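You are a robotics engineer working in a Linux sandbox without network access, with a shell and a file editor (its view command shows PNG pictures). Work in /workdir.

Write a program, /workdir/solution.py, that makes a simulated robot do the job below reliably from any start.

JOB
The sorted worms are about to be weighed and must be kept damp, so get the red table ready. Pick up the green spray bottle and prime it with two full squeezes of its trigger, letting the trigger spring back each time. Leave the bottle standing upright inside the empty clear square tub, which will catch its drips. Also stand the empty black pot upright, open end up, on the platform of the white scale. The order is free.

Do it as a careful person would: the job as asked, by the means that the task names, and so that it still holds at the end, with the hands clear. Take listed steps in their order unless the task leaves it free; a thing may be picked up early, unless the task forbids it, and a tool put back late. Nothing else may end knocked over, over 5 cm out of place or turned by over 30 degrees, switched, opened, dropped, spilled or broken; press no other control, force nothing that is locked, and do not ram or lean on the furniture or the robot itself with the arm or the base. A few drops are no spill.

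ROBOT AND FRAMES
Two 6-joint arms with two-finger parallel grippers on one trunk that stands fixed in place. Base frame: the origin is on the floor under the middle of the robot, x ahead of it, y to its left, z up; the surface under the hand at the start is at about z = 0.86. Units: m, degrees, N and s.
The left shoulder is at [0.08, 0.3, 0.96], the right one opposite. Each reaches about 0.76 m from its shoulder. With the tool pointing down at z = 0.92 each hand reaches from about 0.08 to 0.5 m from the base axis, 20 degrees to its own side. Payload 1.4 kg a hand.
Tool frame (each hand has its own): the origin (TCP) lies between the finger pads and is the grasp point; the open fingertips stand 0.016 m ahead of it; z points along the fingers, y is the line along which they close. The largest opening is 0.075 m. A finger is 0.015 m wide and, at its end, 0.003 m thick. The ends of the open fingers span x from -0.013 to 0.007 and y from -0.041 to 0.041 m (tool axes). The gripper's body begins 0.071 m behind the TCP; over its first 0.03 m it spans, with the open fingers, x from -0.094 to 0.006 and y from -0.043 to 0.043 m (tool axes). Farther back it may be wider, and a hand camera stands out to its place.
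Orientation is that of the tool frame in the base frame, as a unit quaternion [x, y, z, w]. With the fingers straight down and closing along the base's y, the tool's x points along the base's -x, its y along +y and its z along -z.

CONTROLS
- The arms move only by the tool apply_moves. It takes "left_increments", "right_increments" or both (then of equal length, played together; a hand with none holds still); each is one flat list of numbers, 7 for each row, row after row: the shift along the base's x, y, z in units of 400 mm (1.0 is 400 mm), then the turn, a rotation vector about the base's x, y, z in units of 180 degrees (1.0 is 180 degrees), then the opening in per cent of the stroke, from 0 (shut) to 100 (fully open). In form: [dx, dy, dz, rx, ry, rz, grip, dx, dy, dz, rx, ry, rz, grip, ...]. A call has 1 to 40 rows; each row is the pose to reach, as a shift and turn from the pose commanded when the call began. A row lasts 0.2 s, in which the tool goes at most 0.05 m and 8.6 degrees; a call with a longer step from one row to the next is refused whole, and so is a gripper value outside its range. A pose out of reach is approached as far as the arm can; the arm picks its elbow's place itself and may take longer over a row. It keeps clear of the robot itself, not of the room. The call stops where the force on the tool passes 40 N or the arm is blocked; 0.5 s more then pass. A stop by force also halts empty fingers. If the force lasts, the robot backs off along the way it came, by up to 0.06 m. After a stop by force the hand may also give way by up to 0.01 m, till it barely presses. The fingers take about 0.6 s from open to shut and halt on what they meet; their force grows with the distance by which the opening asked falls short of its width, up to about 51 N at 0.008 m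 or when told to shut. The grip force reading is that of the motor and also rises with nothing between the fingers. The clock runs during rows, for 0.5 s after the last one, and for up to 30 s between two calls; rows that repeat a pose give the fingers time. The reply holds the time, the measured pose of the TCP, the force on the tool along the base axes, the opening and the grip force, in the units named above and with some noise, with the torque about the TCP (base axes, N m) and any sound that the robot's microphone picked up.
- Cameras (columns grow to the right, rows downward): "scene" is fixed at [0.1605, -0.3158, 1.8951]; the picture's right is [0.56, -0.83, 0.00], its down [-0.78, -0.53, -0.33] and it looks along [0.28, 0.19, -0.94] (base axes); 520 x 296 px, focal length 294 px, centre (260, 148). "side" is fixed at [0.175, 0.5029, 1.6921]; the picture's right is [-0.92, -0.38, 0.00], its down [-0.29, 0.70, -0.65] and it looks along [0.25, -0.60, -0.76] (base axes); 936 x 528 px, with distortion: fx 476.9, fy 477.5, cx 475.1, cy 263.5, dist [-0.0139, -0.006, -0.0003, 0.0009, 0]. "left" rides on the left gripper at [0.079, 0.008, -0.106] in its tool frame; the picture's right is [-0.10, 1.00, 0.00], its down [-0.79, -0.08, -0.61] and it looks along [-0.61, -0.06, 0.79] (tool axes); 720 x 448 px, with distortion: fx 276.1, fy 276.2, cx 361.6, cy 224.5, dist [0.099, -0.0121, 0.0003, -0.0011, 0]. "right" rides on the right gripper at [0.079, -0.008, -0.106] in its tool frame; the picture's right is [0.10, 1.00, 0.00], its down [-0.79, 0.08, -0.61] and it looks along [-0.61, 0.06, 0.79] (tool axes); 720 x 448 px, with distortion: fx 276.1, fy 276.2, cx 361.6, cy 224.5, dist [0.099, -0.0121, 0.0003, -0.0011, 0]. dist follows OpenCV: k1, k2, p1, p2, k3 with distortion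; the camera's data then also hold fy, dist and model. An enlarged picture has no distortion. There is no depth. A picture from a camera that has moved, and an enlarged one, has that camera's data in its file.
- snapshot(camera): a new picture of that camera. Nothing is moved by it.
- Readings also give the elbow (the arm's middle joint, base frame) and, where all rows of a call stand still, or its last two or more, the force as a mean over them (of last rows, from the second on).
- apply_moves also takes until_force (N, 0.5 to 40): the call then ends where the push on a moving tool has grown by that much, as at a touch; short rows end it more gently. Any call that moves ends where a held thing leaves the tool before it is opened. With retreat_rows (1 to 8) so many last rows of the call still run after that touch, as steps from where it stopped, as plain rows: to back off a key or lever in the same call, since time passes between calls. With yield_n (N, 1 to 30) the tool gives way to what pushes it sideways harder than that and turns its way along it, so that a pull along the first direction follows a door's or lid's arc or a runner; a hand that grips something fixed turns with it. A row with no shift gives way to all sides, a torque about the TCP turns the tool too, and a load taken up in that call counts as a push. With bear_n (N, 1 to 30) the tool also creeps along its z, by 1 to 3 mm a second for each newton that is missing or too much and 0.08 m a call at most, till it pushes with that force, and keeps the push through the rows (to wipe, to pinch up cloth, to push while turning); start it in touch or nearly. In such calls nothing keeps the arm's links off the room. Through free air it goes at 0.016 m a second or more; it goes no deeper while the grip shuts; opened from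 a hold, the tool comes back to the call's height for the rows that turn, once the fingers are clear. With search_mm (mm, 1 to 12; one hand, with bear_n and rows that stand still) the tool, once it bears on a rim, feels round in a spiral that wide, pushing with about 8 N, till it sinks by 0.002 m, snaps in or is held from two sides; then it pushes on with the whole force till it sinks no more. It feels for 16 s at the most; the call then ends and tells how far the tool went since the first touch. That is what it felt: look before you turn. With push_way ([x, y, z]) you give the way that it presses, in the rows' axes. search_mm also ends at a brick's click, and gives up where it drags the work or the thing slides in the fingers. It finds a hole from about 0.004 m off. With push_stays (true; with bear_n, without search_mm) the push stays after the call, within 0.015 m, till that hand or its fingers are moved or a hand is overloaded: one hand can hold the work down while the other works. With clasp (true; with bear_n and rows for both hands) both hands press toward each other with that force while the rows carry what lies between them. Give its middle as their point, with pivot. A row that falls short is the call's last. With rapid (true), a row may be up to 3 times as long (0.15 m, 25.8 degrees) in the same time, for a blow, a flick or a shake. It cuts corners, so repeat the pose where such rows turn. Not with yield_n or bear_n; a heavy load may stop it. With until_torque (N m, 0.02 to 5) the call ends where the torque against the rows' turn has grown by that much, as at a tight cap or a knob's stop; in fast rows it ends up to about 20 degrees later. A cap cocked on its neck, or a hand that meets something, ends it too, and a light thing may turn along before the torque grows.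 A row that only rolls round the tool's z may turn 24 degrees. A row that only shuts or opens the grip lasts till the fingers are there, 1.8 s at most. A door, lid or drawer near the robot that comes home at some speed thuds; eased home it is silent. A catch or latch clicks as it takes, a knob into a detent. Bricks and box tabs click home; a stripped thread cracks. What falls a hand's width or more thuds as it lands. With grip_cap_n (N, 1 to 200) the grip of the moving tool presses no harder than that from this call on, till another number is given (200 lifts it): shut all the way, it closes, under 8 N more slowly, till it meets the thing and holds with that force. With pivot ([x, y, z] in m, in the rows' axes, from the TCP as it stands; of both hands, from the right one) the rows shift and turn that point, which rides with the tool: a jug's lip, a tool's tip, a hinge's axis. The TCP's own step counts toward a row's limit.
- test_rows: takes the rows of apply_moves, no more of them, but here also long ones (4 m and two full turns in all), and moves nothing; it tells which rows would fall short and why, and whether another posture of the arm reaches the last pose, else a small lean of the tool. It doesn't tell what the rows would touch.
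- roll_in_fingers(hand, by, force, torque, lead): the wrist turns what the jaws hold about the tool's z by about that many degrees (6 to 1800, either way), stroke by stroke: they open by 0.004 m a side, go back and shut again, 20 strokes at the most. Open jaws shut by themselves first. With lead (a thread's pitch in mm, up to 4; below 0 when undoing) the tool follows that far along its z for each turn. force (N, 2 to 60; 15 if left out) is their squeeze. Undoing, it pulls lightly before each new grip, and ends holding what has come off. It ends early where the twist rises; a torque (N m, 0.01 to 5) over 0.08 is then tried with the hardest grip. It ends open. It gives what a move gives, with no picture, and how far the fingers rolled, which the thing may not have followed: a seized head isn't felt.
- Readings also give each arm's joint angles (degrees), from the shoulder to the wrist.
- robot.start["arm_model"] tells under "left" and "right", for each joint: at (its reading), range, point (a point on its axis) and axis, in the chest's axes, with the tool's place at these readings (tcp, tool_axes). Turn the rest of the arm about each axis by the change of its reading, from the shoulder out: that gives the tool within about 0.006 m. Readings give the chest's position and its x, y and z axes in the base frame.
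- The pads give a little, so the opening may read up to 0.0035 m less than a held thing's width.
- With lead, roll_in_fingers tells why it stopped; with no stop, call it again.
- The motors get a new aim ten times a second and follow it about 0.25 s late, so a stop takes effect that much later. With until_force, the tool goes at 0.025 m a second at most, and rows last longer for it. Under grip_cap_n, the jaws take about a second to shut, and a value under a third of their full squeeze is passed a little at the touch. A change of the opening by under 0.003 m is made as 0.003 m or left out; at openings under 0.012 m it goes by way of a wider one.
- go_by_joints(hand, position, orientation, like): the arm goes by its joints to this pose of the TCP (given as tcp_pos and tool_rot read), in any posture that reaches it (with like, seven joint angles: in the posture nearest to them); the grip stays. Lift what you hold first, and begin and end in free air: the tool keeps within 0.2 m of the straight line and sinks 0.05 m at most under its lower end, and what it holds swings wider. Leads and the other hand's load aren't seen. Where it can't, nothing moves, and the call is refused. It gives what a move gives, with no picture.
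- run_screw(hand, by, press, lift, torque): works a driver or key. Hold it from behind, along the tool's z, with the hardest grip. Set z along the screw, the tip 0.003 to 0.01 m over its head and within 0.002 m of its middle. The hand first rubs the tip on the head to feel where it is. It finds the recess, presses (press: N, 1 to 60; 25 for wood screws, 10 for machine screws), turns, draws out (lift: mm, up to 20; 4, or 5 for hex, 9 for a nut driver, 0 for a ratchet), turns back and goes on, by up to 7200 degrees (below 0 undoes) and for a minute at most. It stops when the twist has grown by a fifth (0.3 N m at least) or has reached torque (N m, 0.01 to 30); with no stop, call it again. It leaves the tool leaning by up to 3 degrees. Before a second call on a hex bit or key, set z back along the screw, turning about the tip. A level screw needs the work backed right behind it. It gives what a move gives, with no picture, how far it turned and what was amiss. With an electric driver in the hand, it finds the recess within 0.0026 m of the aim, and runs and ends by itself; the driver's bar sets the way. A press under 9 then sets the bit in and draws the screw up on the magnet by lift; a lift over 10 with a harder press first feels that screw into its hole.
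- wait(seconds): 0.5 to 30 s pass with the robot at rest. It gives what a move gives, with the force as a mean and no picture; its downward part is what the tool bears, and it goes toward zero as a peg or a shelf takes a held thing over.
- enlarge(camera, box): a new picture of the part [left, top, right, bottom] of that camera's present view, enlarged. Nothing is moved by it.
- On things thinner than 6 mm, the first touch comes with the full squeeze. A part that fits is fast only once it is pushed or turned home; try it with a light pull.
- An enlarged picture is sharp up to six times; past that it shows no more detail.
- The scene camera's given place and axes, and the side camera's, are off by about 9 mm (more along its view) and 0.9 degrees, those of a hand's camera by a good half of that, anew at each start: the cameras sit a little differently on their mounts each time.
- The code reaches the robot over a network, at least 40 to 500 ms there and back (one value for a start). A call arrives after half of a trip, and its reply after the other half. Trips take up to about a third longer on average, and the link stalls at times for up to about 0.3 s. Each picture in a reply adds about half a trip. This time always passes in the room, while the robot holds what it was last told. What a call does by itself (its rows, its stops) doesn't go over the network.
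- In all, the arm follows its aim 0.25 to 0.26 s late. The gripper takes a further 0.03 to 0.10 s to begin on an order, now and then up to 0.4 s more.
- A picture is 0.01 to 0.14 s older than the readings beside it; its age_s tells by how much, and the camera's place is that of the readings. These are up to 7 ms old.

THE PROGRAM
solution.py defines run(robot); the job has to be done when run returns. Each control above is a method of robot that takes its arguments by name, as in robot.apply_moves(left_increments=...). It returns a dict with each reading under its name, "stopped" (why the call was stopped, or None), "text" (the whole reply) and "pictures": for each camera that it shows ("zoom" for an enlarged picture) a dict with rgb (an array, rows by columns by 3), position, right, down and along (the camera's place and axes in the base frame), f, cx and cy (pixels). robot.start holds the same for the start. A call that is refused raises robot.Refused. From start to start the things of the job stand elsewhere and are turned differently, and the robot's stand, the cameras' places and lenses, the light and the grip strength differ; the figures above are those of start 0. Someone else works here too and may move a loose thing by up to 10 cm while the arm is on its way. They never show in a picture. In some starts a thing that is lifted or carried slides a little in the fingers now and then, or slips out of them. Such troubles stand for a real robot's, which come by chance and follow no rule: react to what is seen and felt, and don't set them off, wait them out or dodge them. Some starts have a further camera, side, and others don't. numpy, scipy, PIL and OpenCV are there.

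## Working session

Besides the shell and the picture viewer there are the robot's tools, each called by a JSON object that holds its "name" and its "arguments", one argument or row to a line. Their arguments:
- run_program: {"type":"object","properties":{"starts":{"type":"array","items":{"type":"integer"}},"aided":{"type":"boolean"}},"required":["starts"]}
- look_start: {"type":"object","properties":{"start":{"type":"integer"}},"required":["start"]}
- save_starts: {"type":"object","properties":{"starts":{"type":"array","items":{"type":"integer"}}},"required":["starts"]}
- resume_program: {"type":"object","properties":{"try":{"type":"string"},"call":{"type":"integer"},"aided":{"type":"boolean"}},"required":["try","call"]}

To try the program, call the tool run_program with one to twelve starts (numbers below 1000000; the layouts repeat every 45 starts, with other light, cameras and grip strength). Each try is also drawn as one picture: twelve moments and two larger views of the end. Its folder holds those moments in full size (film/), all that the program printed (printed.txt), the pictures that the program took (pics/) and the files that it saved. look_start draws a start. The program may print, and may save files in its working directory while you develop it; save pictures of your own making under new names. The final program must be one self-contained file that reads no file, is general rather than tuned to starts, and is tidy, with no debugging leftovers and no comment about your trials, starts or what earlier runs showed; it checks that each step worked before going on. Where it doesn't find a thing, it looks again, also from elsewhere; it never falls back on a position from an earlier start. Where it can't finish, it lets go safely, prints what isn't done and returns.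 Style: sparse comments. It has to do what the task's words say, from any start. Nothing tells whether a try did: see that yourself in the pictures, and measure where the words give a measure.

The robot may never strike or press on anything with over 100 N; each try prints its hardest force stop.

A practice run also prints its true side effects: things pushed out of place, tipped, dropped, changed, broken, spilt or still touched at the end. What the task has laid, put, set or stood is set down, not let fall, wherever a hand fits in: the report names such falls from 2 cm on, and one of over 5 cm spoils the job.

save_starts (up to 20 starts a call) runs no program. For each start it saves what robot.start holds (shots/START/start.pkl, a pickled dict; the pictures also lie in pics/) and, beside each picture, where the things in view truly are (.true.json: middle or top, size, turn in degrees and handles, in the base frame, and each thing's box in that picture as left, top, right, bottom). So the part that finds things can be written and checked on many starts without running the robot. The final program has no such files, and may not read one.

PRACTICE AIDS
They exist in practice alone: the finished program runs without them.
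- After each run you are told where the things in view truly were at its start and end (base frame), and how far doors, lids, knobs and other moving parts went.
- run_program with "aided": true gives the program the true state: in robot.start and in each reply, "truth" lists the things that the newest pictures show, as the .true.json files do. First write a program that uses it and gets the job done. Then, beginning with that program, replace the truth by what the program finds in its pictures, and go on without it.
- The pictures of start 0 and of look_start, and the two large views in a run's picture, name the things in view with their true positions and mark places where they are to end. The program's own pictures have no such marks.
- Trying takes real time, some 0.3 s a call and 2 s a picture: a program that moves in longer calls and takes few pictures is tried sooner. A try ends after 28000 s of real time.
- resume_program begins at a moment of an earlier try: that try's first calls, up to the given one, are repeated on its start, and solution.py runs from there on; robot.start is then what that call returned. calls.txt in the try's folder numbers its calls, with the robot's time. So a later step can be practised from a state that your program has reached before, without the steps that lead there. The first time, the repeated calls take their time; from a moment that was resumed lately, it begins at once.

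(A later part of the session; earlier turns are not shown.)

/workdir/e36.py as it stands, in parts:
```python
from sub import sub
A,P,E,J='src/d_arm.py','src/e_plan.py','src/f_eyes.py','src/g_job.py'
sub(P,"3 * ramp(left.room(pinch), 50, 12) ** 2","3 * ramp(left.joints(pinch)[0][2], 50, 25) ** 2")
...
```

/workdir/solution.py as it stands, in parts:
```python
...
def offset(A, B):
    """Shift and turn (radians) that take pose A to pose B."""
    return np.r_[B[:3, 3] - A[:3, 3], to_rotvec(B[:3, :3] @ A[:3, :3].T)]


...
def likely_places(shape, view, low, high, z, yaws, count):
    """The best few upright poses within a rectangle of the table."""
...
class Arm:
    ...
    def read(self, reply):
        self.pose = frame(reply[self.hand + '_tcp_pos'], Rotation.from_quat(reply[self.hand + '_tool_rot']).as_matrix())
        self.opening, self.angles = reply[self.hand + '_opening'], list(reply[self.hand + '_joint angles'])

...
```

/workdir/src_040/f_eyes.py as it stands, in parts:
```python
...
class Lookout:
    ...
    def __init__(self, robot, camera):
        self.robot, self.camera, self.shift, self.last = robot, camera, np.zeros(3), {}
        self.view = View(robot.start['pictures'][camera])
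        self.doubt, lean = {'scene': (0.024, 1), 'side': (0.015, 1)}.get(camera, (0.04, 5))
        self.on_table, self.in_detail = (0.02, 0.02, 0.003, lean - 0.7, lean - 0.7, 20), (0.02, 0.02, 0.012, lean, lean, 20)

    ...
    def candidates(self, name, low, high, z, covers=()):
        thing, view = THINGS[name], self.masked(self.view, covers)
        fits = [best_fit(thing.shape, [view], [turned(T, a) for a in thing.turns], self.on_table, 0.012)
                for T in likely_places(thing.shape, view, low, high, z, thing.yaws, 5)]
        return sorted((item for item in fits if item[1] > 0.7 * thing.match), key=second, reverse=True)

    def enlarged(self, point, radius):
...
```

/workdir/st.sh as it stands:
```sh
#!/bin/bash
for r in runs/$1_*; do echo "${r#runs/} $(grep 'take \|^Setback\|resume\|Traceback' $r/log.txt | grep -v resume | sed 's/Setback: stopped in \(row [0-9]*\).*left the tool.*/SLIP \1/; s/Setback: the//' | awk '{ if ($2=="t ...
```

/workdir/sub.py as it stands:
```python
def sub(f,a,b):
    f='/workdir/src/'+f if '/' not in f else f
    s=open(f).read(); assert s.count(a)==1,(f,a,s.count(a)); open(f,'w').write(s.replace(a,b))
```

```bash
cd /workdir && cat src/d_arm.py
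```

```text
# ---------------------------------------------------------------- the arms

class Setback(Exception):
    """A step did not work out and has to be planned anew."""


# Spheres (x, y, z, radius) in the tool frame: wrist motor, camera and its rod, rail, open fingers.
HAND_BALLS = np.array(
    [[-0.044, 0, -0.125, 0.04], [0.079, 0, -0.115, 0.022], [0.04, 0, -0.115, 0.012], [0.01, 0, -0.115, 0.012]]
    + [[x, y, -0.083, 0.03] for x in (-0.018, -0.07) for y in (-0.035, 0.035)]
    + [[x, side * 0.037, z, r] for side in (-1, 1)
       for x, z, r in ((-0.003, 0.005, 0.012), (-0.012, -0.018, 0.021), (-0.022, -0.045, 0.03))])
NO_BALLS = np.zeros((0, 4))
STROKE = 0.075
GIVE = np.degrees(1 / np.array([80, 80, 10]))  # degrees per N m of shoulder, elbow and wrist


def placed(T, balls):
    return np.column_stack([apply(T, balls[:, :3]), balls[:, 3]])


def clearance(balls, blocks):
    """The least gap between spheres and upright blocks (pose, half x, half y, rounding, height)."""
    gaps = [1.0]
    for T, half_x, half_y, rounding, height in blocks:
        local = apply(inv(T), balls[:, :3])
        flat = norm(np.maximum(np.abs(local[:, :2]) - [half_x, half_y], 0), axis=1) - rounding
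        above = local[:, 2] - height
        outside = np.hypot(np.maximum(flat, 0), np.maximum(above, 0)) + np.minimum(np.maximum(flat, above), 0)
        gaps.append((outside - balls[:, 3]).min(initial=1.0))
    return min(gaps)


def spacing(a, b):
    return (norm(a[:, None, :3] - b[:, :3], axis=2) - a[:, None, 3] - b[:, 3]).min(initial=1.0)


def heading_of(T):
    return bearing(T[:, 2] + T[:, 0] * T[2, 2])


class Arm:
    """One arm: its kinematics, its moves and its camera."""

    def __init__(self, robot, hand):
        self.robot, self.hand, self.side = robot, hand, 1 if hand == 'left' else -1
        start = robot.start
        model, chest = start['arm_model'][hand], frame(start['chest position'], np.array(start['chest axes']).T)
        points, tcp, axes = apply(chest, model['point']), apply(chest, model['tcp']), np.array(model['tool_axes'])
        wrist = points[6] + axes[2] * ((points[5] - points[6]) @ axes[2])
        upper, fore = points[3] - points[1], points[4] - points[3]
        self.base = np.r_[points[0, :2], points[1, 2]]
        self.shoulder = norm(points[1, :2] - points[0, :2])
        self.links = np.array([norm(upper), norm(fore), norm(wrist - points[4])])
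        self.tool = axes @ (tcp - wrist)
        bend = np.degrees(np.arccos(upper @ fore / norm(upper) / norm(fore))) - model['at'][3]
        spans = np.array(model['range'])
        self.limits = np.array([[-140, 140], spans[1], [0, spans[3, 1] + bend], spans[4] - bend, spans[5] - 90, spans[6]])
        self.read(start)
        self.aim = self.goal = self.pose
        self.grip, self.trim, self.misses, self.calibrated = 100, np.zeros(6), [], False
        self.partner = self.at_work = None
        self.unload()
        picture = start['pictures'][hand]
        self.mount, self.mount_error = inv(self.pose) @ camera_pose(picture), np.eye(4)
        self.field = 0.85 * np.array([picture['cx'], picture['cy']]) / picture['f']
        self.home = self.stance(80, 0.18, 30)

    def read(self, reply):
        self.pose = frame(reply[self.hand + '_tcp_pos'], Rotation.from_quat(reply[self.hand + '_tool_rot']).as_matrix())
        self.opening, self.angles = reply[self.hand + '_opening'], list(reply[self.hand + '_joint angles'])

    def joints(self, T):
        """The joint angles for a pose, and the room left to the nearest limit (degrees, or mm of reach)."""
        upper, fore, last = self.links
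        wrist = apply(T, -self.tool) - self.base
        swing = bearing(wrist)
        along = spin('z', -swing) @ T[:3, 2]
        yaw, lean = np.arcsin(np.clip(along[1], -1, 1)), np.arctan2(along[0], along[2])
        lean += 2 * np.pi * (lean < -1)
        out, up = norm(wrist[:2]) - self.shoulder - last * np.sin(lean), wrist[2] - last * np.cos(lean)
        stretch = np.hypot(out, up)
        elbow = np.arccos(np.clip((stretch ** 2 - upper ** 2 - fore ** 2) / (2 * upper * fore), -1, 1))
        lift = np.arctan2(out, up) - np.arctan2(fore * np.sin(elbow), upper + fore * np.cos(elbow))
        q = np.r_[swing, np.degrees([lift, elbow, lean - lift - elbow, yaw]), 0]
        q[5] = bearing((spin('z', swing) @ spin('y', np.degrees(lean)) @ spin('x', -q[4])).T @ T[:3, 0])
        room = np.minimum(q - self.limits[:, 0], self.limits[:, 1] - q)
        room[2] = min((upper + fore - stretch) * 1000, self.limits[2, 1] - q[2])
        return q, room.min()

    def skeleton(self, q):
        """Shoulder, elbow and the two wrist joints."""
        leans = np.radians(np.cumsum(q[1:4]))
        steps = np.column_stack([np.sin(leans), np.zeros(3), np.cos(leans)]) * self.links[:, None]
        return np.cumsum(np.vstack([[self.shoulder, 0, 0], steps]), axis=0) @ spin('z', q[0]).T + self.base

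    def room(self, *poses):
        return min(self.joints(T)[1] for T in poses)

    def within_reach(self, T):
        """The nearest pose that the joints allow."""
        q, room = self.joints(T)
        if room >= 1.5:
            return T
        if q[2] < 15:
            inward = (self.base - self.skeleton(q)[2]) * [1, 1, 0.3]
            for _ in range(150):
                T = shifted(T, 0.001 * inward / norm(inward))
                q = self.joints(T)[0]
                if q[2] > 9:
                    break
        return self.tool_at(q)

    def tool_at(self, q):
        q = np.clip(q, self.limits[:, 0] + 1.5, self.limits[:, 1] - 1.5)
        R = spin('z', q[0]) @ spin('y', q[1:4].sum()) @ spin('x', -q[4]) @ spin('z', q[5])
        return frame(self.skeleton(q)[3] + R @ self.tool, R)

    def sag(self, T):
        """The degrees by which shoulder, elbow and wrist give for each newton of load."""
        q = self.joints(T)[0]
        return GIVE * ((T[:3, 3] - self.skeleton(q)[:3]) @ spin('z', q[0])[:, 0])

    def braced(self, T, weight):
        """The aim from which the soft joints sag to a pose under a weight."""
        T = self.within_reach(T)
        return self.tool_at(self.joints(T)[0] - np.r_[0, weight * self.sag(T), 0, 0])

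    def burden(self, T, weight):
        """The cost of resting at a pose with a weight; an arm whose wrist sags too far counts as blocked."""
        sag = weight * self.sag(T)[2]
        return np.inf if sag > 7 else ramp(sag, 5.5, 7) ** 2

    def stance(self, swing, height, pitch):
        return frame(self.base + spin('z', swing * self.side) @ [0.32, 0, height], pointing(swing * self.side, pitch))

    def balls(self, T):
        q = self.joints(T)[0]
        bones = self.skeleton(q)
        links = [bones[i] + (bones[i + 1] - bones[i]) * t
                 for i, shares in enumerate(((0.2, 0.45, 0.7), (0, 0.25, 0.5, 0.75), (0, 1))) for t in shares]
        motor = bones[3] + 0.06 * spin('z', q[0]) @ spin('y', q[1:4].sum() - 90) @ UP
        return np.vstack([np.column_stack([links + [motor], np.full(10, 0.045)]), placed(T, HAND_BALLS)])

    def gap(self, T, blocks, others=NO_BALLS, table=TABLE):
        """The least gap from the arm to the blocks, the table, the lamps overhead and other spheres."""
        balls = self.balls(T)
        overhead = np.hypot(np.maximum(0.55 - balls[:, 0], 0), np.maximum(1.385 - balls[:, 2], 0)) - balls[:, 3]
        return min((balls[:, 2] - balls[:, 3]).min() - table, overhead.min(), clearance(balls, blocks), spacing(balls, others))

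    def sees(self, T, points):
        """The share of the points that the hand's camera has in view."""
        local = apply(inv(T @ self.mount), points)
        return (np.abs(local[:, :2]) < self.field * local[:, 2:]).all(1).mean()

    def play(self, poses, step=0.012, weight=None):
        """Eases through poses by about step a row; another weight is taken up or handed over on the first leg."""
        marks = [self.goal] + poses
        weights = [self.weight] + [self.weight if weight is None else weight] * len(poses)
        changes = [offset(A, B) for A, B in zip(marks, marks[1:])]
        lengths = np.cumsum([0] + [max(norm(change[:3]), 0.28 * norm(change[3:]), 1.5 * step * abs(gain)) + 1e-6
                                   for change, gain in zip(changes, np.diff(weights))])
        count = min(int(lengths[-1] / step) + 1, 36 if len(self.load) else 120)
        speeds = np.convolve(np.ones(count), np.ones(min(count + 1, 5 if len(self.load) else 3)))
        rows = [self.aim]
        for length in np.cumsum(speeds) / speeds.sum() * lengths[-1]:
            at = np.interp(length, lengths, range(len(marks)))
            i = min(int(at), len(changes) - 1)
            T = moved(moved(marks[i], changes[i] * (at - i)), self.trim)
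            start, end = rows[-1], self.braced(T, np.interp(length, lengths, weights))
            change = offset(start, end)
            bend = 0 if len(self.load) else abs(self.joints(end)[0] - self.joints(start)[0])[:4].max()
            parts = int(max(norm(change[:3]) / 0.045, np.degrees(norm(change[3:])) / 8, bend / (250 * step))) + 1
            rows += [moved(start, change * (k + 1) / parts) for k in range(parts)]
        self.goal, self.weight = poses[-1], weights[-1]
        for i in range(1, len(rows), 40):
            self.send(rows[i:i + 40])

    def send(self, rows):
        numbers = [[*(offset(self.aim, T) / np.repeat([0.4, np.pi], 3)), self.grip] for T in rows]
        try:
            reply = self.robot.apply_moves(**{self.hand + '_increments': np.ravel(numbers).tolist()})
        except self.robot.Refused as refusal:
            self.regain()
            raise Setback(f'a move was refused: {refusal}') from None
        self.read(reply)
        LOG(self, rows, reply)
        self.aim = rows[-1]
        if reply['stopped']:
            if 'left the tool' in reply['stopped']:
                self.unload()
            self.regain()
            raise Setback(reply['stopped'])
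        return reply

    @contextmanager
    def attempt(self, T):
        """Notes a grasp pose as a miss if the work on it fails, so that another is preferred next time."""
        try:
            yield
        except Setback:
            self.misses.append(T)
            raise

    def unload(self):
        self.load, self.weight = NO_BALLS, 0.0

    def regain(self):
        """A stop leaves the robot's aims for both arms unknown, so they are set anew."""
        self.goal, self.trim, self.aim = self.pose, np.zeros(6), self.braced(self.pose, self.weight)
        self.partner.resume()
        self.resume()

    def resume(self):
        with suppress(self.robot.Refused):
            self.read(self.robot.go_by_joints(hand=self.hand, position=self.aim[:3, 3].tolist(), like=self.angles,
                                              orientation=Rotation.from_matrix(self.aim[:3, :3]).as_quat().tolist()))
            DBG('resume', self.hand, offset(self.aim, self.pose)[:3] * 1000)

        self.grip = 100 * opening / STROKE
        return self.send([self.aim] * 3)

    def settle(self, T, within=0.002):
        """Goes straight to a pose and trims the aim until the readings agree with it; gives the distance left."""
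        goal = self.within_reach(T)
        self.play([goal])
        for _ in range(8):
            error = offset(self.pose, goal)
            trim = self.trim + error * np.repeat([0.9, 0.6], 3)
            if norm(error[:3]) < within and np.degrees(norm(error[3:])) < 1.5 or norm(trim[:3]) > 0.035:
                break
            self.trim = trim
            self.play([goal])
        return norm(offset(self.pose, T)[:3])

    def arc(self, A, B):
        """Poses from A to B that swing about the arm's base and turn about the vertical."""
        ends = []
        for T in (A, B):
            v = T[:3, 3] - self.base
            ends.append(np.array([norm(v[:2]), bearing(v), v[2], bearing(v) + wrap(heading_of(T) - bearing(v))]))
        rest = spin('z', -ends[0][3]) @ A[:3, :3]
        change = to_rotvec(spin('z', -ends[1][3]) @ B[:3, :3] @ rest.T)
        dr, db, dz, dh = ends[1] - ends[0]
        length = norm([dr, np.radians(db) * max(ends[0][0], ends[1][0]), dz])
        count = int(max(length, 0.28 * np.hypot(np.radians(dh), norm(change))) / 0.025) + 1
        poses = []
        for t in np.arange(1, count + 1) / count:
            radius, swing, height, heading = ends[0] + (ends[1] - ends[0]) * t
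            spot = self.base + spin('z', swing) @ [radius, 0, height]
            poses.append(frame(spot, spin('z', heading) @ from_rotvec(change * t) @ rest))
        return poses

    def raised(self, T, z, inward):
        """The pose lifted to a height and drawn in toward the base, as far as it takes to reach it."""
        out = (T[:3, 3] - self.base) * [1, 1, 0]
        for pull in np.arange(inward, norm(out) - 0.24, 0.02).tolist() + [norm(out) - 0.3]:
            via = shifted(T, max(z - T[2, 3], 0) * UP - pull * out / norm(out))
            if self.room(via) > 3:
                return via
        return shifted(T, max(z - T[2, 3], 0) * UP)

    def waypoints(self, start, goal, loaded, level):
        """The straight way to a pose, then ways round the side (with a load) and over the top."""
        yield [start, goal]
        if loaded:
            straight = self.arc(start, goal)
            across = np.cross(UP, goal[:3, 3] - start[:3, 3] + 1e-6)
            for by, share in itertools.product((0.03, -0.03, 0.06, -0.06, 0.1, -0.1), (0.25, 0.5, 0.75)):
                yield [start, shifted(straight[int(share * len(straight))], by * across / norm(across)), goal]
            for rise, share, inward in itertools.product(() if level else (0, 0.03, 0.06, 0.1), (0, 0.3, 0.6), (0, 0.04)):
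                foot, z = straight[int(share * len(straight))] if share else start, max(start[2, 3], goal[2, 3]) + rise
                foot = shifted(foot, (start[2, 3] - foot[2, 3]) * UP)
                yield [start, foot, self.raised(foot, z, inward), self.raised(goal, z, 0), goal]
        for z, inward in itertools.product(() if level else (1.06, 1.12, 1.17, 1.22, 1.26), (0, 0.1)):
            yield [start, self.raised(start, z, inward), self.raised(goal, z, inward), goal]

    def route(self, start, goal, blocks, load=NO_BALLS, others=NO_BALLS, level=False):
        """The clearest way between two poses that keeps a load low, or None."""
        def gap(T):
            return min(self.gap(T, blocks, others, 0 if level else TABLE), clearance(placed(T, load), blocks))

        best, ends, slope = (np.inf, None), (gap(start) - 0.004, gap(goal) - 0.004), 0.004 if level else 0.002
        for marks in self.waypoints(start, goal, len(load), level):
            wanted = [T for A, B in zip(marks, marks[1:]) for T in self.arc(A, B)]
            path = [self.within_reach(T) for T in wanted]
            if level and any(norm(offset(A, B)) > 0.03 for A, B in zip(wanted, path)):
                continue
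            gaps = np.array([gap(T) for T in path])
            jumps = np.abs(np.diff([self.joints(T)[0] for T in [start] + path], axis=0)).max()
            tight = (np.maximum((0.035 if len(load) else 0.05) - gaps, 0) ** 2).sum() + 1e-3 * max(jumps - 15, 0)
            cost = tight + 2e-5 * len(path) + (len(load) > 0) * 1.5e-3 * sum(max(T[2, 3] - start[2, 3], 0) for T in path)
            steps = np.arange(len(path))
            needed = np.minimum(ends[0] + slope * steps, ends[1] + slope * steps[::-1]).clip(None, 4 * slope)
            if (gaps > needed).all() and cost < best[0]:
                best = cost, path
                if tight == 0 and (level or not len(load)):
                    break
        return best[1]

    def travel(self, goal, blocks, others=NO_BALLS, weight=None, level=False):
        """Goes to a pose by a clear way, first taking up a weight if one is given."""
        start = self.goal if level or weight in (None, self.weight) else shifted(self.goal, 0.012 * UP)
        path = self.route(start, goal, blocks, self.load, others, level)
        if path is None:
            raise Setback(f'the {self.hand} arm has no clear way')
        self.trim = np.zeros(6)
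        self.play([start] + path + [goal], 0.014 if level else 0.02 if len(self.load) else 0.035, weight)

    def rise(self, blocks):
        """Lifts the hand from among the things along the clearest way."""
        def way(drift):
            marks = [self.goal]
            for z in np.arange(self.goal[2, 3] + 0.03, 1.13, 0.03):
                spot = self.goal[:3, 3] + drift * min(z - self.goal[2, 3], 0.1) + (z - self.goal[2, 3]) * UP
                across = np.cross(UP, spot - self.base)
                leaning = (frame(spot, from_rotvec(-lean * across / norm(across)) @ self.goal[:3, :3])
                           for lean in np.arange(0, 1.4, 0.05))
                marks.append(next((T for T in leaning if self.room(T) > 3), marks[-1]))
            return marks[1:] or marks

        drifts = [np.zeros(3)] + [slope * spin('z', a)[:, 0] for slope in (0.2, 0.45) for a in range(0, 360, 45)]
        path = min(map(way, drifts), key=lambda poses: sum(max(0.04 - self.gap(T, blocks), 0) ** 2 for T in poses))
        self.play(path, 0.025)

    def lower(self, T):
        """Brings the load down from just above a pose until its support has taken the weight."""
        self.play([T], 0.005)
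        self.play([shifted(T, -0.006 * UP)], 0.005, 0.0)
        for _ in range(6):
            DBG('lower', (self.goal[2, 3] - T[2, 3]) * 1000, offset(T, self.pose)[:3] * 1000, np.degrees(offset(T, self.pose)[3:]))
            if self.pose[2, 3] - self.goal[2, 3] > 0.014:
                break
            self.play([shifted(self.goal, -0.008 * UP)], 0.005)
        self.play([self.pose])

    def look(self):
        reply = self.robot.snapshot(camera=self.hand)
        LOG(self, None, reply)
        picture = reply['pictures'][self.hand]
        self.pose = camera_pose(picture) @ inv(self.mount)
        view = View(picture, camera_pose(picture) @ self.mount_error)
        view.maps[WHITE][:] = 0.7  # against the room's walls, white tells nothing
        return view

    def calibrate(self):
        """Finds from the outline of its open fingers how the camera really sits."""
        views = [View(self.robot.start['pictures'][self.hand]), self.look()]
        for view in views:
            view.pose = np.eye(4)
        outline = [np.array(line) * [1, self.side, 1] / 1000 for line in FINGER_OUTLINE]
        fingers = Shape(lines=[(apply(inv(self.mount), line), ANY) for line in outline])
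        starts = [frame(shift) for shift in grid(0.007, 0.007, (-0.012, 0, 0.012))]
        T, match = best_fit(fingers, views, starts, (0.004, 0.004, 0.008, 0.4, 0.4, 0.4), 0.006, np.eye(4))
        DBG('calibrate', self.hand, match, T[:3, 3] * 1000)
        self.mount_error, self.calibrated = inv(T) if match > 0.4 else np.eye(4), True
```

```bash
cd /workdir && python3 m.py 040_start9 34,35 2; cat src/b_vis.py
```

```text
runs/040_start9 2

# ---------------------------------------------------------------- pictures

ANY, GREEN, ORANGE, WHITE, DARK, WIRE = range(6)


class View:
    """A picture as an undistorted pinhole camera, with a map for each colour."""

    def __init__(self, picture, pose=None):
        rgb, self.f = np.ascontiguousarray(picture['rgb'][..., :3]), picture['f']
        self.centre = np.array([picture['cx'], picture['cy']]) - 0.5
        self.size = np.array(rgb.shape[1::-1])
        self.valid = np.pad(np.ones(self.size[::-1] - 6, np.uint8), 3)
        if picture.get('dist') is not None:
            lens, ideal = (np.array([[self.f, 0, self.centre[0]], [0, fy, self.centre[1]], [0, 0, 1]])
                           for fy in (picture.get('fy', self.f), self.f))
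            distortion = np.array(picture['dist'], float)
            maps = cv2.initUndistortRectifyMap(lens, distortion, None, ideal, rgb.shape[1::-1], cv2.CV_32FC2)
            rgb, self.valid = sample(rgb, maps[0]), sample(self.valid, maps[0]) * self.valid
        self.pose = camera_pose(picture) if pose is None else pose
        self.rgb = cv2.GaussianBlur(rgb.astype(np.float32), (0, 0), 0.7)
        r, g, b = cv2.split(self.rgb + 4)
        light, green, blue = np.maximum(r, g), g / r, b / r
        yellow = green - 0.28 - 0.74 * blue
        pale = b / (r + 26)
        ridge = ramp(pale - cv2.morphologyEx(pale, cv2.MORPH_OPEN, np.ones((5, 5))), 0.012, 0.045)
        self.maps = {
            GREEN: ramp(yellow, 0.1, 0.4) * ramp(green, 0.5, 0.9),
            ORANGE: (np.maximum(ramp(yellow, 0.03, 0.13), ramp(blue, 0.14, 0.07))
                     * ramp(r, 70, 110) * ramp(green, 1.0, 0.8) * ramp(blue, 0.5, 0.3)),
            WHITE: ramp(blue, 0.35, 0.55) * ramp(light, 55, 95) * ramp(yellow, 0.2, 0.1),
            DARK: ramp(light, 120, 50) * ramp(green, 0.28, 0.45),
            WIRE: cv2.dilate(ridge, np.ones((3, 3)))}

    def project(self, points):
        local = (points - self.pose[:3, 3]) @ self.pose[:3, :3]
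        return self.centre + self.f * local[..., :2] / np.maximum(local[..., 2:], 0.01)

    def pixel(self, point):
        """The size of a pixel at a point."""
        return max((point - self.pose[:3, 3]) @ self.pose[:3, 2], 0.05) / self.f

    def inside(self, pixels):
        at = np.clip(pixels, 0, self.size - 1).astype(int)
        return self.valid[at[..., 1], at[..., 0]] > 0

    def without(self, covers):
        """The view, blind where bodies given as (corner points, margin) are in the way."""
        view = copy(self)
        view.valid = self.valid.copy()
        for points, margin in covers:
            hull = cv2.convexHull(self.project(points).astype(np.int32))
            cv2.fillConvexPoly(view.valid, hull, 0)
            cv2.polylines(view.valid, [hull], True, 0, int(2 * margin / self.pixel(points.mean(0))) + 1)
        return view


def camera_pose(picture):
    axes = np.column_stack([picture[k] for k in ('right', 'down', 'along')])
    return frame(picture['position'], Rotation.from_matrix(axes).as_matrix())


def sample(image, pixels):
    return cv2.remap(image, pixels.astype(np.float32), None, cv2.INTER_LINEAR, borderMode=cv2.BORDER_REPLICATE)


class Shape:
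    """Coloured convex parts and free lines, whose outline can be drawn for any camera."""

    def __init__(self, parts=(), lines=()):
        self.parts = [(np.array(points, float), colour) for points, colour in parts]
        self.lines = [(np.array(points, float), colour) for points, colour in lines]
        self.planes = [np.unique(ConvexHull(points).equations.round(6), axis=0) for points, _ in self.parts]
        self.points = np.vstack([points for points, _ in self.parts + self.lines])
        self.middle = (self.points.min(0) + self.points.max(0)) / 2
        self.radius = norm(self.points - self.middle, axis=1).max()

    def outline(self, view, T, spacing):
        """Visible outline points (own frame), their outward normals in the picture, and their colours."""
        chains = []
        for points, colour in self.parts:
            hull = cv2.convexHull(view.project(apply(T, points)).astype(np.float32), returnPoints=False)[:, 0]
            chains.append((points[np.r_[hull, hull[0]]], colour))
        found = []
        for index, (chain, colour) in enumerate(chains + self.lines):
            steps = np.diff(view.project(apply(T, chain)), axis=0)
            length = norm(steps, axis=1) + 1e-9
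            ends = np.cumsum(length)
            at = np.arange(min(spacing, ends[-1]) / 2, ends[-1], max(spacing, ends[-1] / 300))
            i = np.searchsorted(ends, at)
            points = chain[i + 1] + (chain[i] - chain[i + 1]) * ((ends[i] - at) / length[i])[:, None]
            normals = steps[i, ::-1] * [1, -1] / length[i, None]
            found.append(np.column_stack([points, normals, np.tile([colour, index], (len(i), 1))]))
        found = np.vstack(found)
        eye = apply(inv(T), view.pose[:3, 3])
        outward = found[:, 3:5] @ view.pose[:3, :2].T @ T[:3, :3]
        rays = found[:, :3] + 0.0008 * outward - eye
        seen = np.ones(len(found), bool)
        for index, planes in enumerate(self.planes):
            slope = rays @ planes[:, :3].T + 1e-12
            t = -(planes[:, :3] @ eye + planes[:, 3]) / slope
            enter, leave = np.where(slope < 0, t, 0).max(1), np.where(slope > 0, t, 9).min(1)
            hides = (enter < 1 - 0.003 / norm(rays, axis=1)) | (found[:, 5] == self.parts[index][1])
            seen &= ~((enter < leave) & hides & (found[:, 6] != index))
        return found[seen, :3], found[seen, 3:5], found[seen, 5].astype(int)


def edge_strength(view, pixels, normals, colours, reach, width):
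    """For each outline point, how much each step along its normal looks like its edge or line."""
    pad = width + 4
    line = pixels[:, None] + np.arange(-reach - pad, reach + pad + 1)[:, None] * normals[:, None]
    along = normals[:, None, ::-1] * [1, -1]
    rgb = sum(sample(view.rgb, line + k * along) for k in (-2, 0, 2)) / 3

    def at(profile, k):
        return profile[:, pad - 1 + k:profile.shape[1] - pad + 1 + k]

    contrast = norm(at(rgb, 1) - at(rgb, -1), axis=2) / (6 + 0.05 * at(rgb, 0).max(2))
    blue = rgb[..., 2] / (rgb[..., 0] + 30)
    ridge = np.maximum(at(blue, 0) - np.maximum(at(blue, width), at(blue, -width)), 0) / 0.025
    contrast = np.where(colours[:, None] == WIRE, ridge, contrast)
    peak = (contrast[:, 1:-1] >= contrast[:, :-2]) & (contrast[:, 1:-1] > contrast[:, 2:])
    strength = contrast ** 2 / (1 + contrast ** 2)
    for colour in set(colours) - {ANY, WIRE}:
        rows = colours == colour
        share = sample(view.maps[colour], line[rows])
        strength[rows] *= 0.2 + 0.8 * at(share, -2) * (1 - 0.7 * at(share, 3))
    return strength[:, 1:-1] * peak * view.inside(at(line, 0))[:, 1:-1]


def fit(shape, views, T, spread, reach, prior=None, pivot=(0, 0, 0)):
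    """Moves a pose until the shape's outline lies on the pictures' edges; gives the pose and its match (0 to 1).

    spread holds the doubt of the prior pose at the shape's pivot, in x, y, z (m) and about them (degrees).
    """
    prior, pivot = T if prior is None else prior, frame(pivot)
    stiffness = np.diag(1 / np.r_[spread[:3], np.radians(spread[3:])] ** 2)
    pixel = min(view.pixel(apply(T, shape.middle)) for view in views)
    blur, last = max(reach / pixel / 2, 1.5), False
    while True:
        span = int(2.5 * blur) + 2
        steps = np.arange(-span, span + 1)
        jacobians, strengths, count = [], [], 0
        for view in views:
            size = view.pixel(apply(T, shape.middle))
            points, normals, colours = shape.outline(view, T, max(2.5, 0.003 / size))
            world = apply(T, points)
            pixels = view.project(world)
            keep = view.inside(pixels)
            count += len(keep)
            if keep.sum() < 8:
                continue
            world, pixels, normals = world[keep], pixels[keep], normals[keep]
            push = np.column_stack([view.f * normals, -((pixels - view.centre) * normals).sum(1)]) @ view.pose[:3, :3].T
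            push /= ((world - view.pose[:3, 3]) @ view.pose[:3, 2])[:, None]
            jacobians.append(np.column_stack([push, np.cross(world - (T @ pivot)[:3, 3], push)]))
            strengths.append(edge_strength(view, pixels, normals, colours[keep], span, int(np.clip(0.004 / size, 2, 8))))
        if not jacobians:
            return T, 0.0
        J, strength = np.vstack(jacobians), np.vstack(strengths)
        change, strayed = np.zeros(6), offset(prior @ pivot, T @ pivot)
        if last:
            match = (strength * np.exp(-steps ** 2 / 8)).max(1).sum() / max(len(J), min(0.4 * count, 80))
            return T, match - 0.003 * strayed @ stiffness @ strayed
        for _ in range(6):
            weights = strength * np.exp(-(steps - (J @ change)[:, None]) ** 2 / (2 * blur ** 2))
            total = weights.sum(1) + 1e-9
            trust = total / (total + 0.15) / (blur ** 2 * 6)
            change = np.linalg.solve(J.T @ (J * trust[:, None]) + stiffness,
                                     J.T @ (trust * (weights @ steps) / total) - stiffness @ strayed)
        T, last, blur = moved(T @ pivot, change) @ inv(pivot), blur < 1.3, max(blur * 0.7, 1.2)


def scan(shape, view, T, shifts, step):
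    """How well the outline parts the picture's colours when the pose is shifted by each of shifts."""
    size = view.pixel(apply(T, shape.middle))
    points, normals, colours = shape.outline(view, T, max(2.5, 0.008 / size))
    pixels = view.project(apply(T, points) + shifts[:, None])
    seen = view.inside(pixels) & (colours != ANY)
    across, scores = normals * max(1.5, 0.5 * step / size), np.zeros(pixels.shape[:2])
    for colour in set(colours) - {ANY}:
        pick, image = colours == colour, view.maps[colour]
        at, side = pixels[:, pick], across[pick]
        if colour == WIRE:
            scores[:, pick] = sample(image, at) - (sample(image, at - 3 * side) + sample(image, at + 3 * side)) / 2
        else:
            scores[:, pick] = sample(image, at - side) - sample(image, at + side)
    return (scores * seen).sum(1) / np.maximum(seen.sum(1), min(0.6 * len(points), 45) + 1)


def grid(half, step, heights=(0.0,)):
    line = np.arange(-half, half + 1e-6, step)
    return np.array(list(itertools.product(line, line, heights)))


def likely_places(shape, view, low, high, z, yaws, count):
    """The best few upright poses within a rectangle of the table."""
    found, shifts = [], grid(0.06, 0.008)
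    for x, y in itertools.product(*(np.arange(a + 0.06, b + 0.06, 0.12) for a, b in zip(low, high))):
        if (np.abs(view.project(apply(standing(x, y, 0, z), shape.middle)) - view.size / 2) < view.size / 2 + 30).all():
            for yaw in yaws:
                scores = scan(shape, view, standing(x, y, yaw, z), shifts, 0.008)
                found.append((scores.max(), shifted(standing(x, y, yaw, z), shifts[scores.argmax()])))
    places = []
    for score, T in sorted(found, key=first, reverse=True):
        if len(places) < count and score > 0.04 and all(apart(T, other) > 0.04 for other in places):
            places.append(T)
    return places


def best_fit(shape, views, starts, *how):
    return max((fit(shape, views, T, *how) for T in starts), key=second)


def turned(T, degrees):
    return T @ frame(R=spin('z', degrees))


def on_level(view, shape, T, z):
    """Slides a pose along the line of sight until its base is at height z."""
    ray = apply(T, shape.middle) - view.pose[:3, 3]
    return standing(*(T[:3, 3] + ray * (z - T[2, 3]) / ray[2])[:2], bearing(T[:, 0]), z)
```

View /workdir/view/m.jpg

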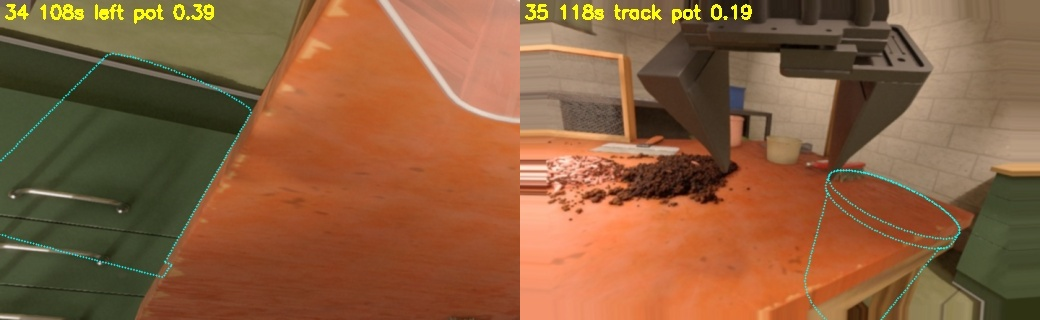

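```bash
cd /workdir && python3 - <<'E'
from sub import sub
sub('src/f_eyes.py',"""        self.doubt, lean = {'scene': (0.024, 1), 'side': (0.015, 1)}.get(camera, (0.04, 5))
""","""        self.doubt, lean, self.range = {'scene': (0.024, 1, 3), 'side': (0.015, 1, 3)}.get(camera, (0.04, 5, 0.75))
""")
sub('src/f_eyes.py',"""                for T in likely_places(thing.shape, view, low, high, z, thing.yaws, 5)]
""","""                for T in likely_places(thing.shape, view, low, high, z, thing.yaws, 5)
                if norm(offset(view.pose, T)[:3]) < self.range]
""")
E
python3 build.py && grep -c 'toppled' solution.py; cat build.py
```

```text
0
import sys,glob,re
files=sorted(glob.glob('src/[a-y]_*.py'))
src=''.join(open(f).read() for f in files)
if sys.argv[1:]==['final']:
    src='\n'.join(l for l in src.split('\n') if not re.match(r'\s*(LOG|DBG|SHOW)\(',l))
else:
    src+=open('src/z_debug.py').read()+''.join(open(f).read() for f in sys.argv[1:])
open('solution.py','w').write(src.rstrip()+'\n')
```

{"name": "run_program", "arguments": {
  "starts": [118,122,107,106,110,116,9,14],
  "aided": true
}}

```text
start 118: the program ran to its end; ended at 209 s after 150 calls; force stops 0; side effects: none; picture: runs/041_start118/film.png
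truly, at the start (base frame, m): water mister middle [0.743, -0.183, 0.972], turned -132.0 degrees; water mister trigger middle [0.763, -0.16, 1.04], turned to -0.0 degrees (shut 0.0, open 20.0); weigh tub top [0.438, -0.255, 0.864], turned 132.0 degrees; black pot middle [0.432, 0.173, 0.936], turned -151.0 degrees; scale platform top [0.684, 0.007, 0.889], turned 170.0 degrees; clear weighing tub middle [0.438, -0.255, 0.899], turned 132.0 degrees; tare key middle [0.621, 0.112, 0.882], slid to -0.0 (shut 0.0, open 0.002)
truly, at the end (base frame, m): water mister middle [0.456, -0.247, 0.976], turned -138.0 degrees; water mister trigger middle [0.479, -0.226, 1.044], turned to -0.0 degrees (shut 0.0, open 20.0); weigh tub top [0.439, -0.255, 0.864], turned 132.0 degrees; black pot middle [0.685, 0.005, 0.966], turned 163.0 degrees
truly, parts that move: water mister trigger turns from 0 (shut) to 20 (open) degrees: -0 at the start, -0 to 20 on the way, -0 at the end; tare key slides from 0 (shut) to 2 (open) mm: -0 at the start, -0 to -0 on the way, -0 at the end; scale power key slides from 0 (shut) to 2 (open) mm: -0 at the start, -0 to -0 on the way, -0 at the end; small lamp turns from -30 (shut) to 30 (open) degrees: 0 at the start, 0 to 0 on the way, 0 at the end; small lamp knob turns from 0 (shut) to 90 (open) degrees: 90 at the start, 90 to 90 on the way, 90 at the end
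The job is done.

start 122: the program ran to its end; ended at 226 s after 157 calls; force stops 0; side effects: none; picture: runs/041_start122/film.png
truly, at the start (base frame, m): water mister middle [0.674, -0.184, 0.972], turned -170.0 degrees; water mister trigger middle [0.705, -0.178, 1.04], turned to -0.0 degrees (shut 0.0, open 20.0); weigh tub top [0.487, -0.412, 0.864], turned 104.0 degrees; black pot middle [0.453, 0.337, 0.936], turned -135.0 degrees; scale platform top [0.76, 0.011, 0.889], turned -83.0 degrees; clear weighing tub middle [0.487, -0.412, 0.899], turned 104.0 degrees; tare key middle [0.679, -0.081, 0.882], slid to -0.0 (shut 0.0, open 0.002); scale power key middle [0.658, 0.079, 0.882], slid to -0.0 (shut 0.0, open 0.002); scale middle [0.737, 0.008, 0.875], turned -83.0 degrees
truly, at the end (base frame, m): water mister middle [0.502, -0.407, 0.976], turned -151.0 degrees; water mister trigger middle [0.528, -0.392, 1.044], turned to -0.0 degrees (shut 0.0, open 20.0); weigh tub top [0.488, -0.412, 0.864], turned 104.0 degrees; black pot middle [0.758, 0.037, 0.966], turned -131.0 degrees; scale platform top [0.76, 0.011, 0.889], turned -83.0 degrees
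truly, parts that move: water mister trigger turns from 0 (shut) to 20 (open) degrees: -0 at the start, -0 to 20 on the way, -0 at the end; tare key slides from 0 (shut) to 2 (open) mm: -0 at the start, -0 to -0 on the way, -0 at the end; scale power key slides from 0 (shut) to 2 (open) mm: -0 at the start, -0 to -0 on the way, -0 at the end; small lamp turns from -30 (shut) to 30 (open) degrees: 0 at the start, 0 to 0 on the way, 0 at the end; small lamp knob turns from 0 (shut) to 90 (open) degrees: 90 at the start, 90 to 90 on the way, 90 at the end
The job is done.

start 107: the program ran to its end; ended at 320 s after 204 calls; force stops 0; side effects: none; picture: runs/041_start107/film.png
truly, at the start (base frame, m): water mister middle [0.738, -0.252, 0.972], turned -55.0 degrees; water mister trigger middle [0.721, -0.227, 1.04], turned to -0.0 degrees (shut 0.0, open 20.0); weigh tub top [0.492, -0.448, 0.864], turned 81.0 degrees; black pot middle [0.386, 0.142, 0.936], turned 88.0 degrees; scale platform top [0.428, -0.129, 0.889], turned 93.0 degrees; scale middle [0.451, -0.127, 0.875], turned 93.0 degrees; clear weighing tub middle [0.492, -0.448, 0.899], turned 81.0 degrees; scale power key middle [0.524, -0.205, 0.882], slid to -0.0 (shut 0.0, open 0.002); tare key middle [0.516, -0.043, 0.882], slid to -0.0 (shut 0.0, open 0.002)
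truly, at the end (base frame, m): water mister middle [0.5, -0.446, 0.976], turned -158.0 degrees; water mister trigger middle [0.529, -0.435, 1.044], turned to -0.0 degrees (shut 0.0, open 20.0); weigh tub top [0.493, -0.448, 0.864], turned 81.0 degrees; black pot middle [0.429, -0.125, 0.966], turned 81.0 degrees; scale platform top [0.428, -0.129, 0.889], turned 93.0 degrees
truly, parts that move: water mister trigger turns from 0 (shut) to 20 (open) degrees: -0 at the start, -0 to 20 on the way, -0 at the end; scale power key slides from 0 (shut) to 2 (open) mm: -0 at the start, -0 to -0 on the way, -0 at the end; tare key slides from 0 (shut) to 2 (open) mm: -0 at the start, -0 to -0 on the way, -0 at the end; small lamp turns from -30 (shut) to 30 (open) degrees: 0 at the start, 0 to 0 on the way, 0 at the end
The job is done.

start 106: the program ran to its end; ended at 279 s after 180 calls; force stops 0; side effects: none; picture: runs/041_start106/film.png
truly, at the start (base frame, m): water mister middle [0.733, -0.164, 0.972], turned 90.0 degrees; water mister trigger middle [0.733, -0.195, 1.04], turned to -0.0 degrees (shut 0.0, open 20.0); weigh tub top [0.453, -0.46, 0.864], turned -82.0 degrees; black pot middle [0.466, 0.294, 0.936], turned 150.0 degrees; scale platform top [0.499, -0.039, 0.889], turned -77.0 degrees; tare key middle [0.427, -0.139, 0.882], slid to -0.0 (shut 0.0, open 0.002); clear weighing tub middle [0.453, -0.46, 0.899], turned -82.0 degrees; scale power key middle [0.391, 0.019, 0.882], slid to -0.0 (shut 0.0, open 0.002); scale middle [0.476, -0.045, 0.875], turned -77.0 degrees
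truly, at the end (base frame, m): water mister middle [0.47, -0.454, 0.976], turned -170.0 degrees; water mister trigger middle [0.5, -0.449, 1.044], turned to -0.0 degrees (shut 0.0, open 20.0); weigh tub top [0.454, -0.46, 0.864], turned -82.0 degrees; black pot middle [0.501, -0.044, 0.966], turned 92.0 degrees; scale platform top [0.499, -0.039, 0.889], turned -77.0 degrees; clear weighing tub middle [0.454, -0.46, 0.899], turned -82.0 degrees
truly, parts that move: water mister trigger turns from 0 (shut) to 20 (open) degrees: -0 at the start, -0 to 20 on the way, -0 at the end; tare key slides from 0 (shut) to 2 (open) mm: -0 at the start, -0 to -0 on the way, -0 at the end; scale power key slides from 0 (shut) to 2 (open) mm: -0 at the start, -0 to -0 on the way, -0 at the end; small lamp turns from -30 (shut) to 30 (open) degrees: 0 at the start, 0 to 0 on the way, 0 at the end; small lamp knob turns from 0 (shut) to 90 (open) degrees: 90 at the start, 90 to 90 on the way, 90 at the end
The job is done.

start 110: the program ran to its end; ended at 201 s after 138 calls; force stops 0; side effects: none; picture: runs/041_start110/film.png
truly, at the start (base frame, m): water mister middle [0.667, -0.117, 0.972], turned -106.0 degrees; water mister trigger middle [0.676, -0.087, 1.04], turned to -0.0 degrees (shut 0.0, open 20.0); weigh tub top [0.489, -0.319, 0.864], turned -32.0 degrees; black pot middle [0.432, 0.336, 0.936], turned -125.0 degrees; scale platform top [0.662, 0.137, 0.889], turned 94.0 degrees; clear weighing tub middle [0.489, -0.319, 0.899], turned -32.0 degrees; scale middle [0.685, 0.139, 0.875], turned 94.0 degrees
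truly, at the end (base frame, m): water mister middle [0.506, -0.32, 0.976], turned -151.0 degrees; water mister trigger middle [0.533, -0.305, 1.044], turned to -0.0 degrees (shut 0.0, open 20.0); weigh tub top [0.489, -0.319, 0.864], turned -32.0 degrees; black pot middle [0.674, 0.152, 0.966], turned -172.0 degrees
truly, parts that move: water mister trigger turns from 0 (shut) to 20 (open) degrees: -0 at the start, -0 to 20 on the way, -0 at the end; small lamp turns from -30 (shut) to 30 (open) degrees: 0 at the start, 0 to 0 on the way, 0 at the end; scale power key slides from 0 (shut) to 2 (open) mm: -0 at the start, -0 to -0 on the way, -0 at the end; tare key slides from 0 (shut) to 2 (open) mm: -0 at the start, -0 to -0 on the way, -0 at the end
The job is done.

start 116: the program ran to its end; ended at 328 s after 179 calls; force stops 0; side effects: none; picture: runs/041_start116/film.png
truly, at the start (base frame, m): water mister middle [0.702, -0.102, 0.972], turned 72.0 degrees; water mister trigger middle [0.693, -0.131, 1.04], turned to -0.0 degrees (shut 0.0, open 20.0); weigh tub top [0.475, -0.166, 0.864], turned -103.0 degrees; black pot middle [0.481, 0.362, 0.936], turned -99.0 degrees; scale platform top [0.663, 0.07, 0.889], turned -90.0 degrees; clear weighing tub middle [0.475, -0.166, 0.899], turned -103.0 degrees; scale power key middle [0.57, 0.151, 0.882], slid to -0.0 (shut 0.0, open 0.002); tare key middle [0.57, -0.011, 0.882], slid to -0.0 (shut 0.0, open 0.002); scale middle [0.639, 0.07, 0.875], turned -90.0 degrees
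truly, at the end (base frame, m): water mister middle [0.48, -0.159, 0.976], turned -129.0 degrees; water mister trigger middle [0.499, -0.135, 1.044], turned to -0.0 degrees (shut 0.0, open 20.0); weigh tub top [0.475, -0.166, 0.864], turned -103.0 degrees; black pot middle [0.671, 0.061, 0.966], turned -127.0 degrees; scale platform top [0.663, 0.07, 0.889], turned -90.0 degrees
truly, parts that move: water mister trigger turns from 0 (shut) to 20 (open) degrees: -0 at the start, -0 to 20 on the way, -0 at the end; scale power key slides from 0 (shut) to 2 (open) mm: -0 at the start, -0 to -0 on the way, -0 at the end; tare key slides from 0 (shut) to 2 (open) mm: -0 at the start, -0 to -0 on the way, -0 at the end; small lamp turns from -30 (shut) to 30 (open) degrees: 0 at the start, 0 to 0 on the way, 0 at the end
The job is done.

start 9: the program ran to its end; ended at 287 s after 181 calls; force stops 0; side effects: none; picture: runs/041_start9/film.png
truly, at the start (base frame, m): water mister middle [0.7, 0.139, 0.972], turned -170.0 degrees; water mister trigger middle [0.731, 0.144, 1.04], turned to -0.0 degrees (shut 0.0, open 20.0); weigh tub top [0.377, -0.141, 0.864], turned 36.0 degrees; black pot middle [0.391, 0.546, 0.936], turned 175.0 degrees; scale platform top [0.621, 0.366, 0.889], turned 170.0 degrees; clear weighing tub middle [0.377, -0.141, 0.899], turned 36.0 degrees; tare key middle [0.557, 0.471, 0.882], slid to -0.0 (shut 0.0, open 0.002); scale middle [0.625, 0.389, 0.875], turned 170.0 degrees
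truly, at the end (base frame, m): water mister middle [0.382, -0.124, 0.976], turned -126.0 degrees; water mister trigger middle [0.4, -0.1, 1.044], turned to -0.0 degrees (shut 0.0, open 20.0); black pot middle [0.631, 0.366, 0.966], turned 145.0 degrees
truly, parts that move: water mister trigger turns from 0 (shut) to 20 (open) degrees: -0 at the start, -0 to 20 on the way, -0 at the end; tare key slides from 0 (shut) to 2 (open) mm: -0 at the start, -0 to -0 on the way, -0 at the end; small lamp turns from -30 (shut) to 30 (open) degrees: 0 at the start, 0 to 0 on the way, 0 at the end; scale power key slides from 0 (shut) to 2 (open) mm: -0 at the start, -0 to -0 on the way, -0 at the end; small lamp knob turns from 0 (shut) to 90 (open) degrees: 90 at the start, 90 to 90 on the way, 90 at the end
The job is done.

start 14: the program ran to its end; ended at 225 s after 153 calls; force stops 0; side effects: none; picture: runs/041_start14/film.png
truly, at the start (base frame, m): water mister middle [0.64, -0.11, 0.972], turned 169.0 degrees; water mister trigger middle [0.67, -0.115, 1.04], turned to -0.0 degrees (shut 0.0, open 20.0); weigh tub top [0.44, -0.305, 0.864], turned 71.0 degrees; black pot middle [0.341, 0.209, 0.936], turned 2.0 degrees; scale platform top [0.643, 0.096, 0.889], turned -22.0 degrees; clear weighing tub middle [0.44, -0.305, 0.899], turned 71.0 degrees; scale middle [0.634, 0.073, 0.875], turned -22.0 degrees; tare key middle [0.683, -0.021, 0.882], slid to -0.0 (shut 0.0, open 0.002)
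truly, at the end (base frame, m): water mister middle [0.463, -0.304, 0.976], turned -150.0 degrees; water mister trigger middle [0.49, -0.289, 1.044], turned to -0.0 degrees (shut 0.0, open 20.0); weigh tub top [0.441, -0.304, 0.864], turned 71.0 degrees; black pot middle [0.651, 0.094, 0.966], turned -21.0 degrees
truly, parts that move: water mister trigger turns from 0 (shut) to 20 (open) degrees: -0 at the start, -0 to 20 on the way, -0 at the end; tare key slides from 0 (shut) to 2 (open) mm: -0 at the start, -0 to -0 on the way, -0 at the end; small lamp turns from -30 (shut) to 30 (open) degrees: 0 at the start, 0 to 0 on the way, 0 at the end; scale power key slides from 0 (shut) to 2 (open) mm: -0 at the start, -0 to -0 on the way, -0 at the end; small lamp knob turns from 0 (shut) to 90 (open) degrees: 90 at the start, 90 to 90 on the way, 90 at the end
The job is done.
```

```bash
cd /workdir && ./st.sh 041; grep -c steady runs/041_*/log.txt; grep -n 'squeezed' runs/041_*/log.txt | cut -c1-100
```

```text
041_start106 rb14,a100 rb20,a0 lp14,a0  | The job is done.
041_start107 rb14,a-70 rb20,a0 rp14,a0  | The job is done.
041_start110 rb20,a0 lp14,a0  | The job is done.
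041_start116 rb14,a90 rb20,a0 lp14,a0  | The job is done.
041_start118 rb20,a0 lp14,a0  | The job is done.
041_start122 rb20,a0 lp14,a0  | The job is done.
041_start14 rb20,a0 lp14,a0  | The job is done.
041_start9 lb20,a0 rb20,a0 lp14,a0  | The job is done.
runs/041_start106/log.txt:14
runs/041_start107/log.txt:14
runs/041_start110/log.txt:10
runs/041_start116/log.txt:14
runs/041_start118/log.txt:10
runs/041_start122/log.txt:8
runs/041_start14/log.txt:10
runs/041_start9/log.txt:14
runs/041_start106/log.txt:103:155s squeezed 0.0486 True
runs/041_start106/log.txt:108:167s squeezed 0.0457 True
runs/041_start107/log.txt:100:166s squeezed 0.0518 True
runs/041_start107/log.txt:104:176s squeezed 0.0451 True
runs/041_start110/log.txt:55:84s squeezed 0.0495 True
runs/041_start110/log.txt:60:91s squeezed 0.0491 True
runs/041_start116/log.txt:99:179s squeezed 0.0497 True
runs/041_start116/log.txt:104:189s squeezed 0.0468 True
runs/041_start118/log.txt:58:90s squeezed 0.0472 True
runs/041_start118/log.txt:66:102s squeezed 0.0419 True
runs/041_start122/log.txt:60:95s squeezed 0.0477 True
runs/041_start122/log.txt:65:108s squeezed 0.0467 True
runs/041_start14/log.txt:58:92s squeezed 0.0488 True
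runs/041_start14/log.txt:65:106s squeezed 0.0422 True
runs/041_start9/log.txt:101:160s squeezed 0.0486 True
runs/041_start9/log.txt:109:171s squeezed 0.0481 True
```

```bash
cd /workdir && for r in 035 036 037 038; do ./st.sh $r 2>/dev/null | grep -c 'SLIP'; done; rm -rf src_041; cp -r src src_041; python3 build.py final && python3 -m pyflakes solution.py 2>/dev/null; python3 - <<'E'
import ast,re
s=open('/workdir/solution.py').read()
t=ast.parse(s)
print(len(s.split('\n')),'lines; longest',max(map(len,s.split('\n'))))
names=set()
for n in ast.walk(t):
    if isinstance(n,(ast.FunctionDef,ast.ClassDef)): names.add(n.name)
    if isinstance(n,ast.Name) and isinstance(n.ctx,ast.Store): names.add(n.id)
    if isinstance(n,ast.Attribute) and isinstance(n.ctx,ast.Store): names.add(n.attr)
    if isinstance(n,ast.alias): names.add(n.asname or n.name)
print('once:',[n for n in names if len(re.findall(r'\b'+n+r'\b',s))<2])
# unused locals
for f in ast.walk(t):
    if isinstance(f,ast.FunctionDef):
        st={n.id for n in ast.walk(f) if isinstance(n,ast.Name) and isinstance(n.ctx,ast.Store)}|{a.arg for a in f.args.args}
        ld={n.id for n in ast.walk(f) if isinstance(n,ast.Name) and isinstance(n.ctx,ast.Load)}
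        u=st-ld-{'_','self'}
        if u: print(f.name,u)
print([w for w in ('truth','LOG','DBG','SHOW','open(','pickle','start ','trial') if w in s])
E
grep -n '#' solution.py | cut -c1-170; grep -n 'start ' solution.py | cut -c1-140
```

```text
1
0
0
1
1444 lines; longest 128
once: ['run']
['start ']
19:# ---------------------------------------------------------------- geometry
88:# ---------------------------------------------------------------- pictures
312:# ---------------------------------------------------------------- the things
340:# The bottle's origin is under its neck, with the nozzle along +x.
357:LYING = frame((-0.075, 0, 0.049), spin('y', 83.8))  # the pot on its side, with the open end toward +x
360:# The scale's origin is under the middle of its body, with the keys toward -y.
371:# The open left gripper's outline as its camera sees it, in mm of the tool frame; the right one is its mirror image.
380:# ---------------------------------------------------------------- the arms
386:# Spheres (x, y, z, radius) in the tool frame: wrist motor, camera and its rod, rail, open fingers.
394:GIVE = np.degrees(1 / np.array([80, 80, 10]))  # degrees per N m of shoulder, elbow and wrist
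719:        view.maps[WHITE][:] = 0.7  # against the room's walls, white tells nothing
734:# ---------------------------------------------------------------- planning
736:# yaws and turns: the headings tried in a search and in a fit; match: the least that counts as seen;
737:# blocks (x, half x, half y, rounding, height) stand for it as an obstacle, balls when it is carried.
751:# pose: the tool in the thing's frame; near and far: (back, up) of the places to look from; width: the opening when it holds.
940:# ---------------------------------------------------------------- finding things
1061:# ---------------------------------------------------------------- the job
1063:# held: the thing's true place in the tool frame; seen: the place that the hand's camera gives it; origin: where it stood.
1349:        self.load.arm.misses.append(self.load.arm.pose)  # so that a turn that gains nothing is not repeated
426:        start = robot.start
681:        start = self.goal if level or weight in (None, self.weight) else shifted(self.goal, 0.012 * UP)
```

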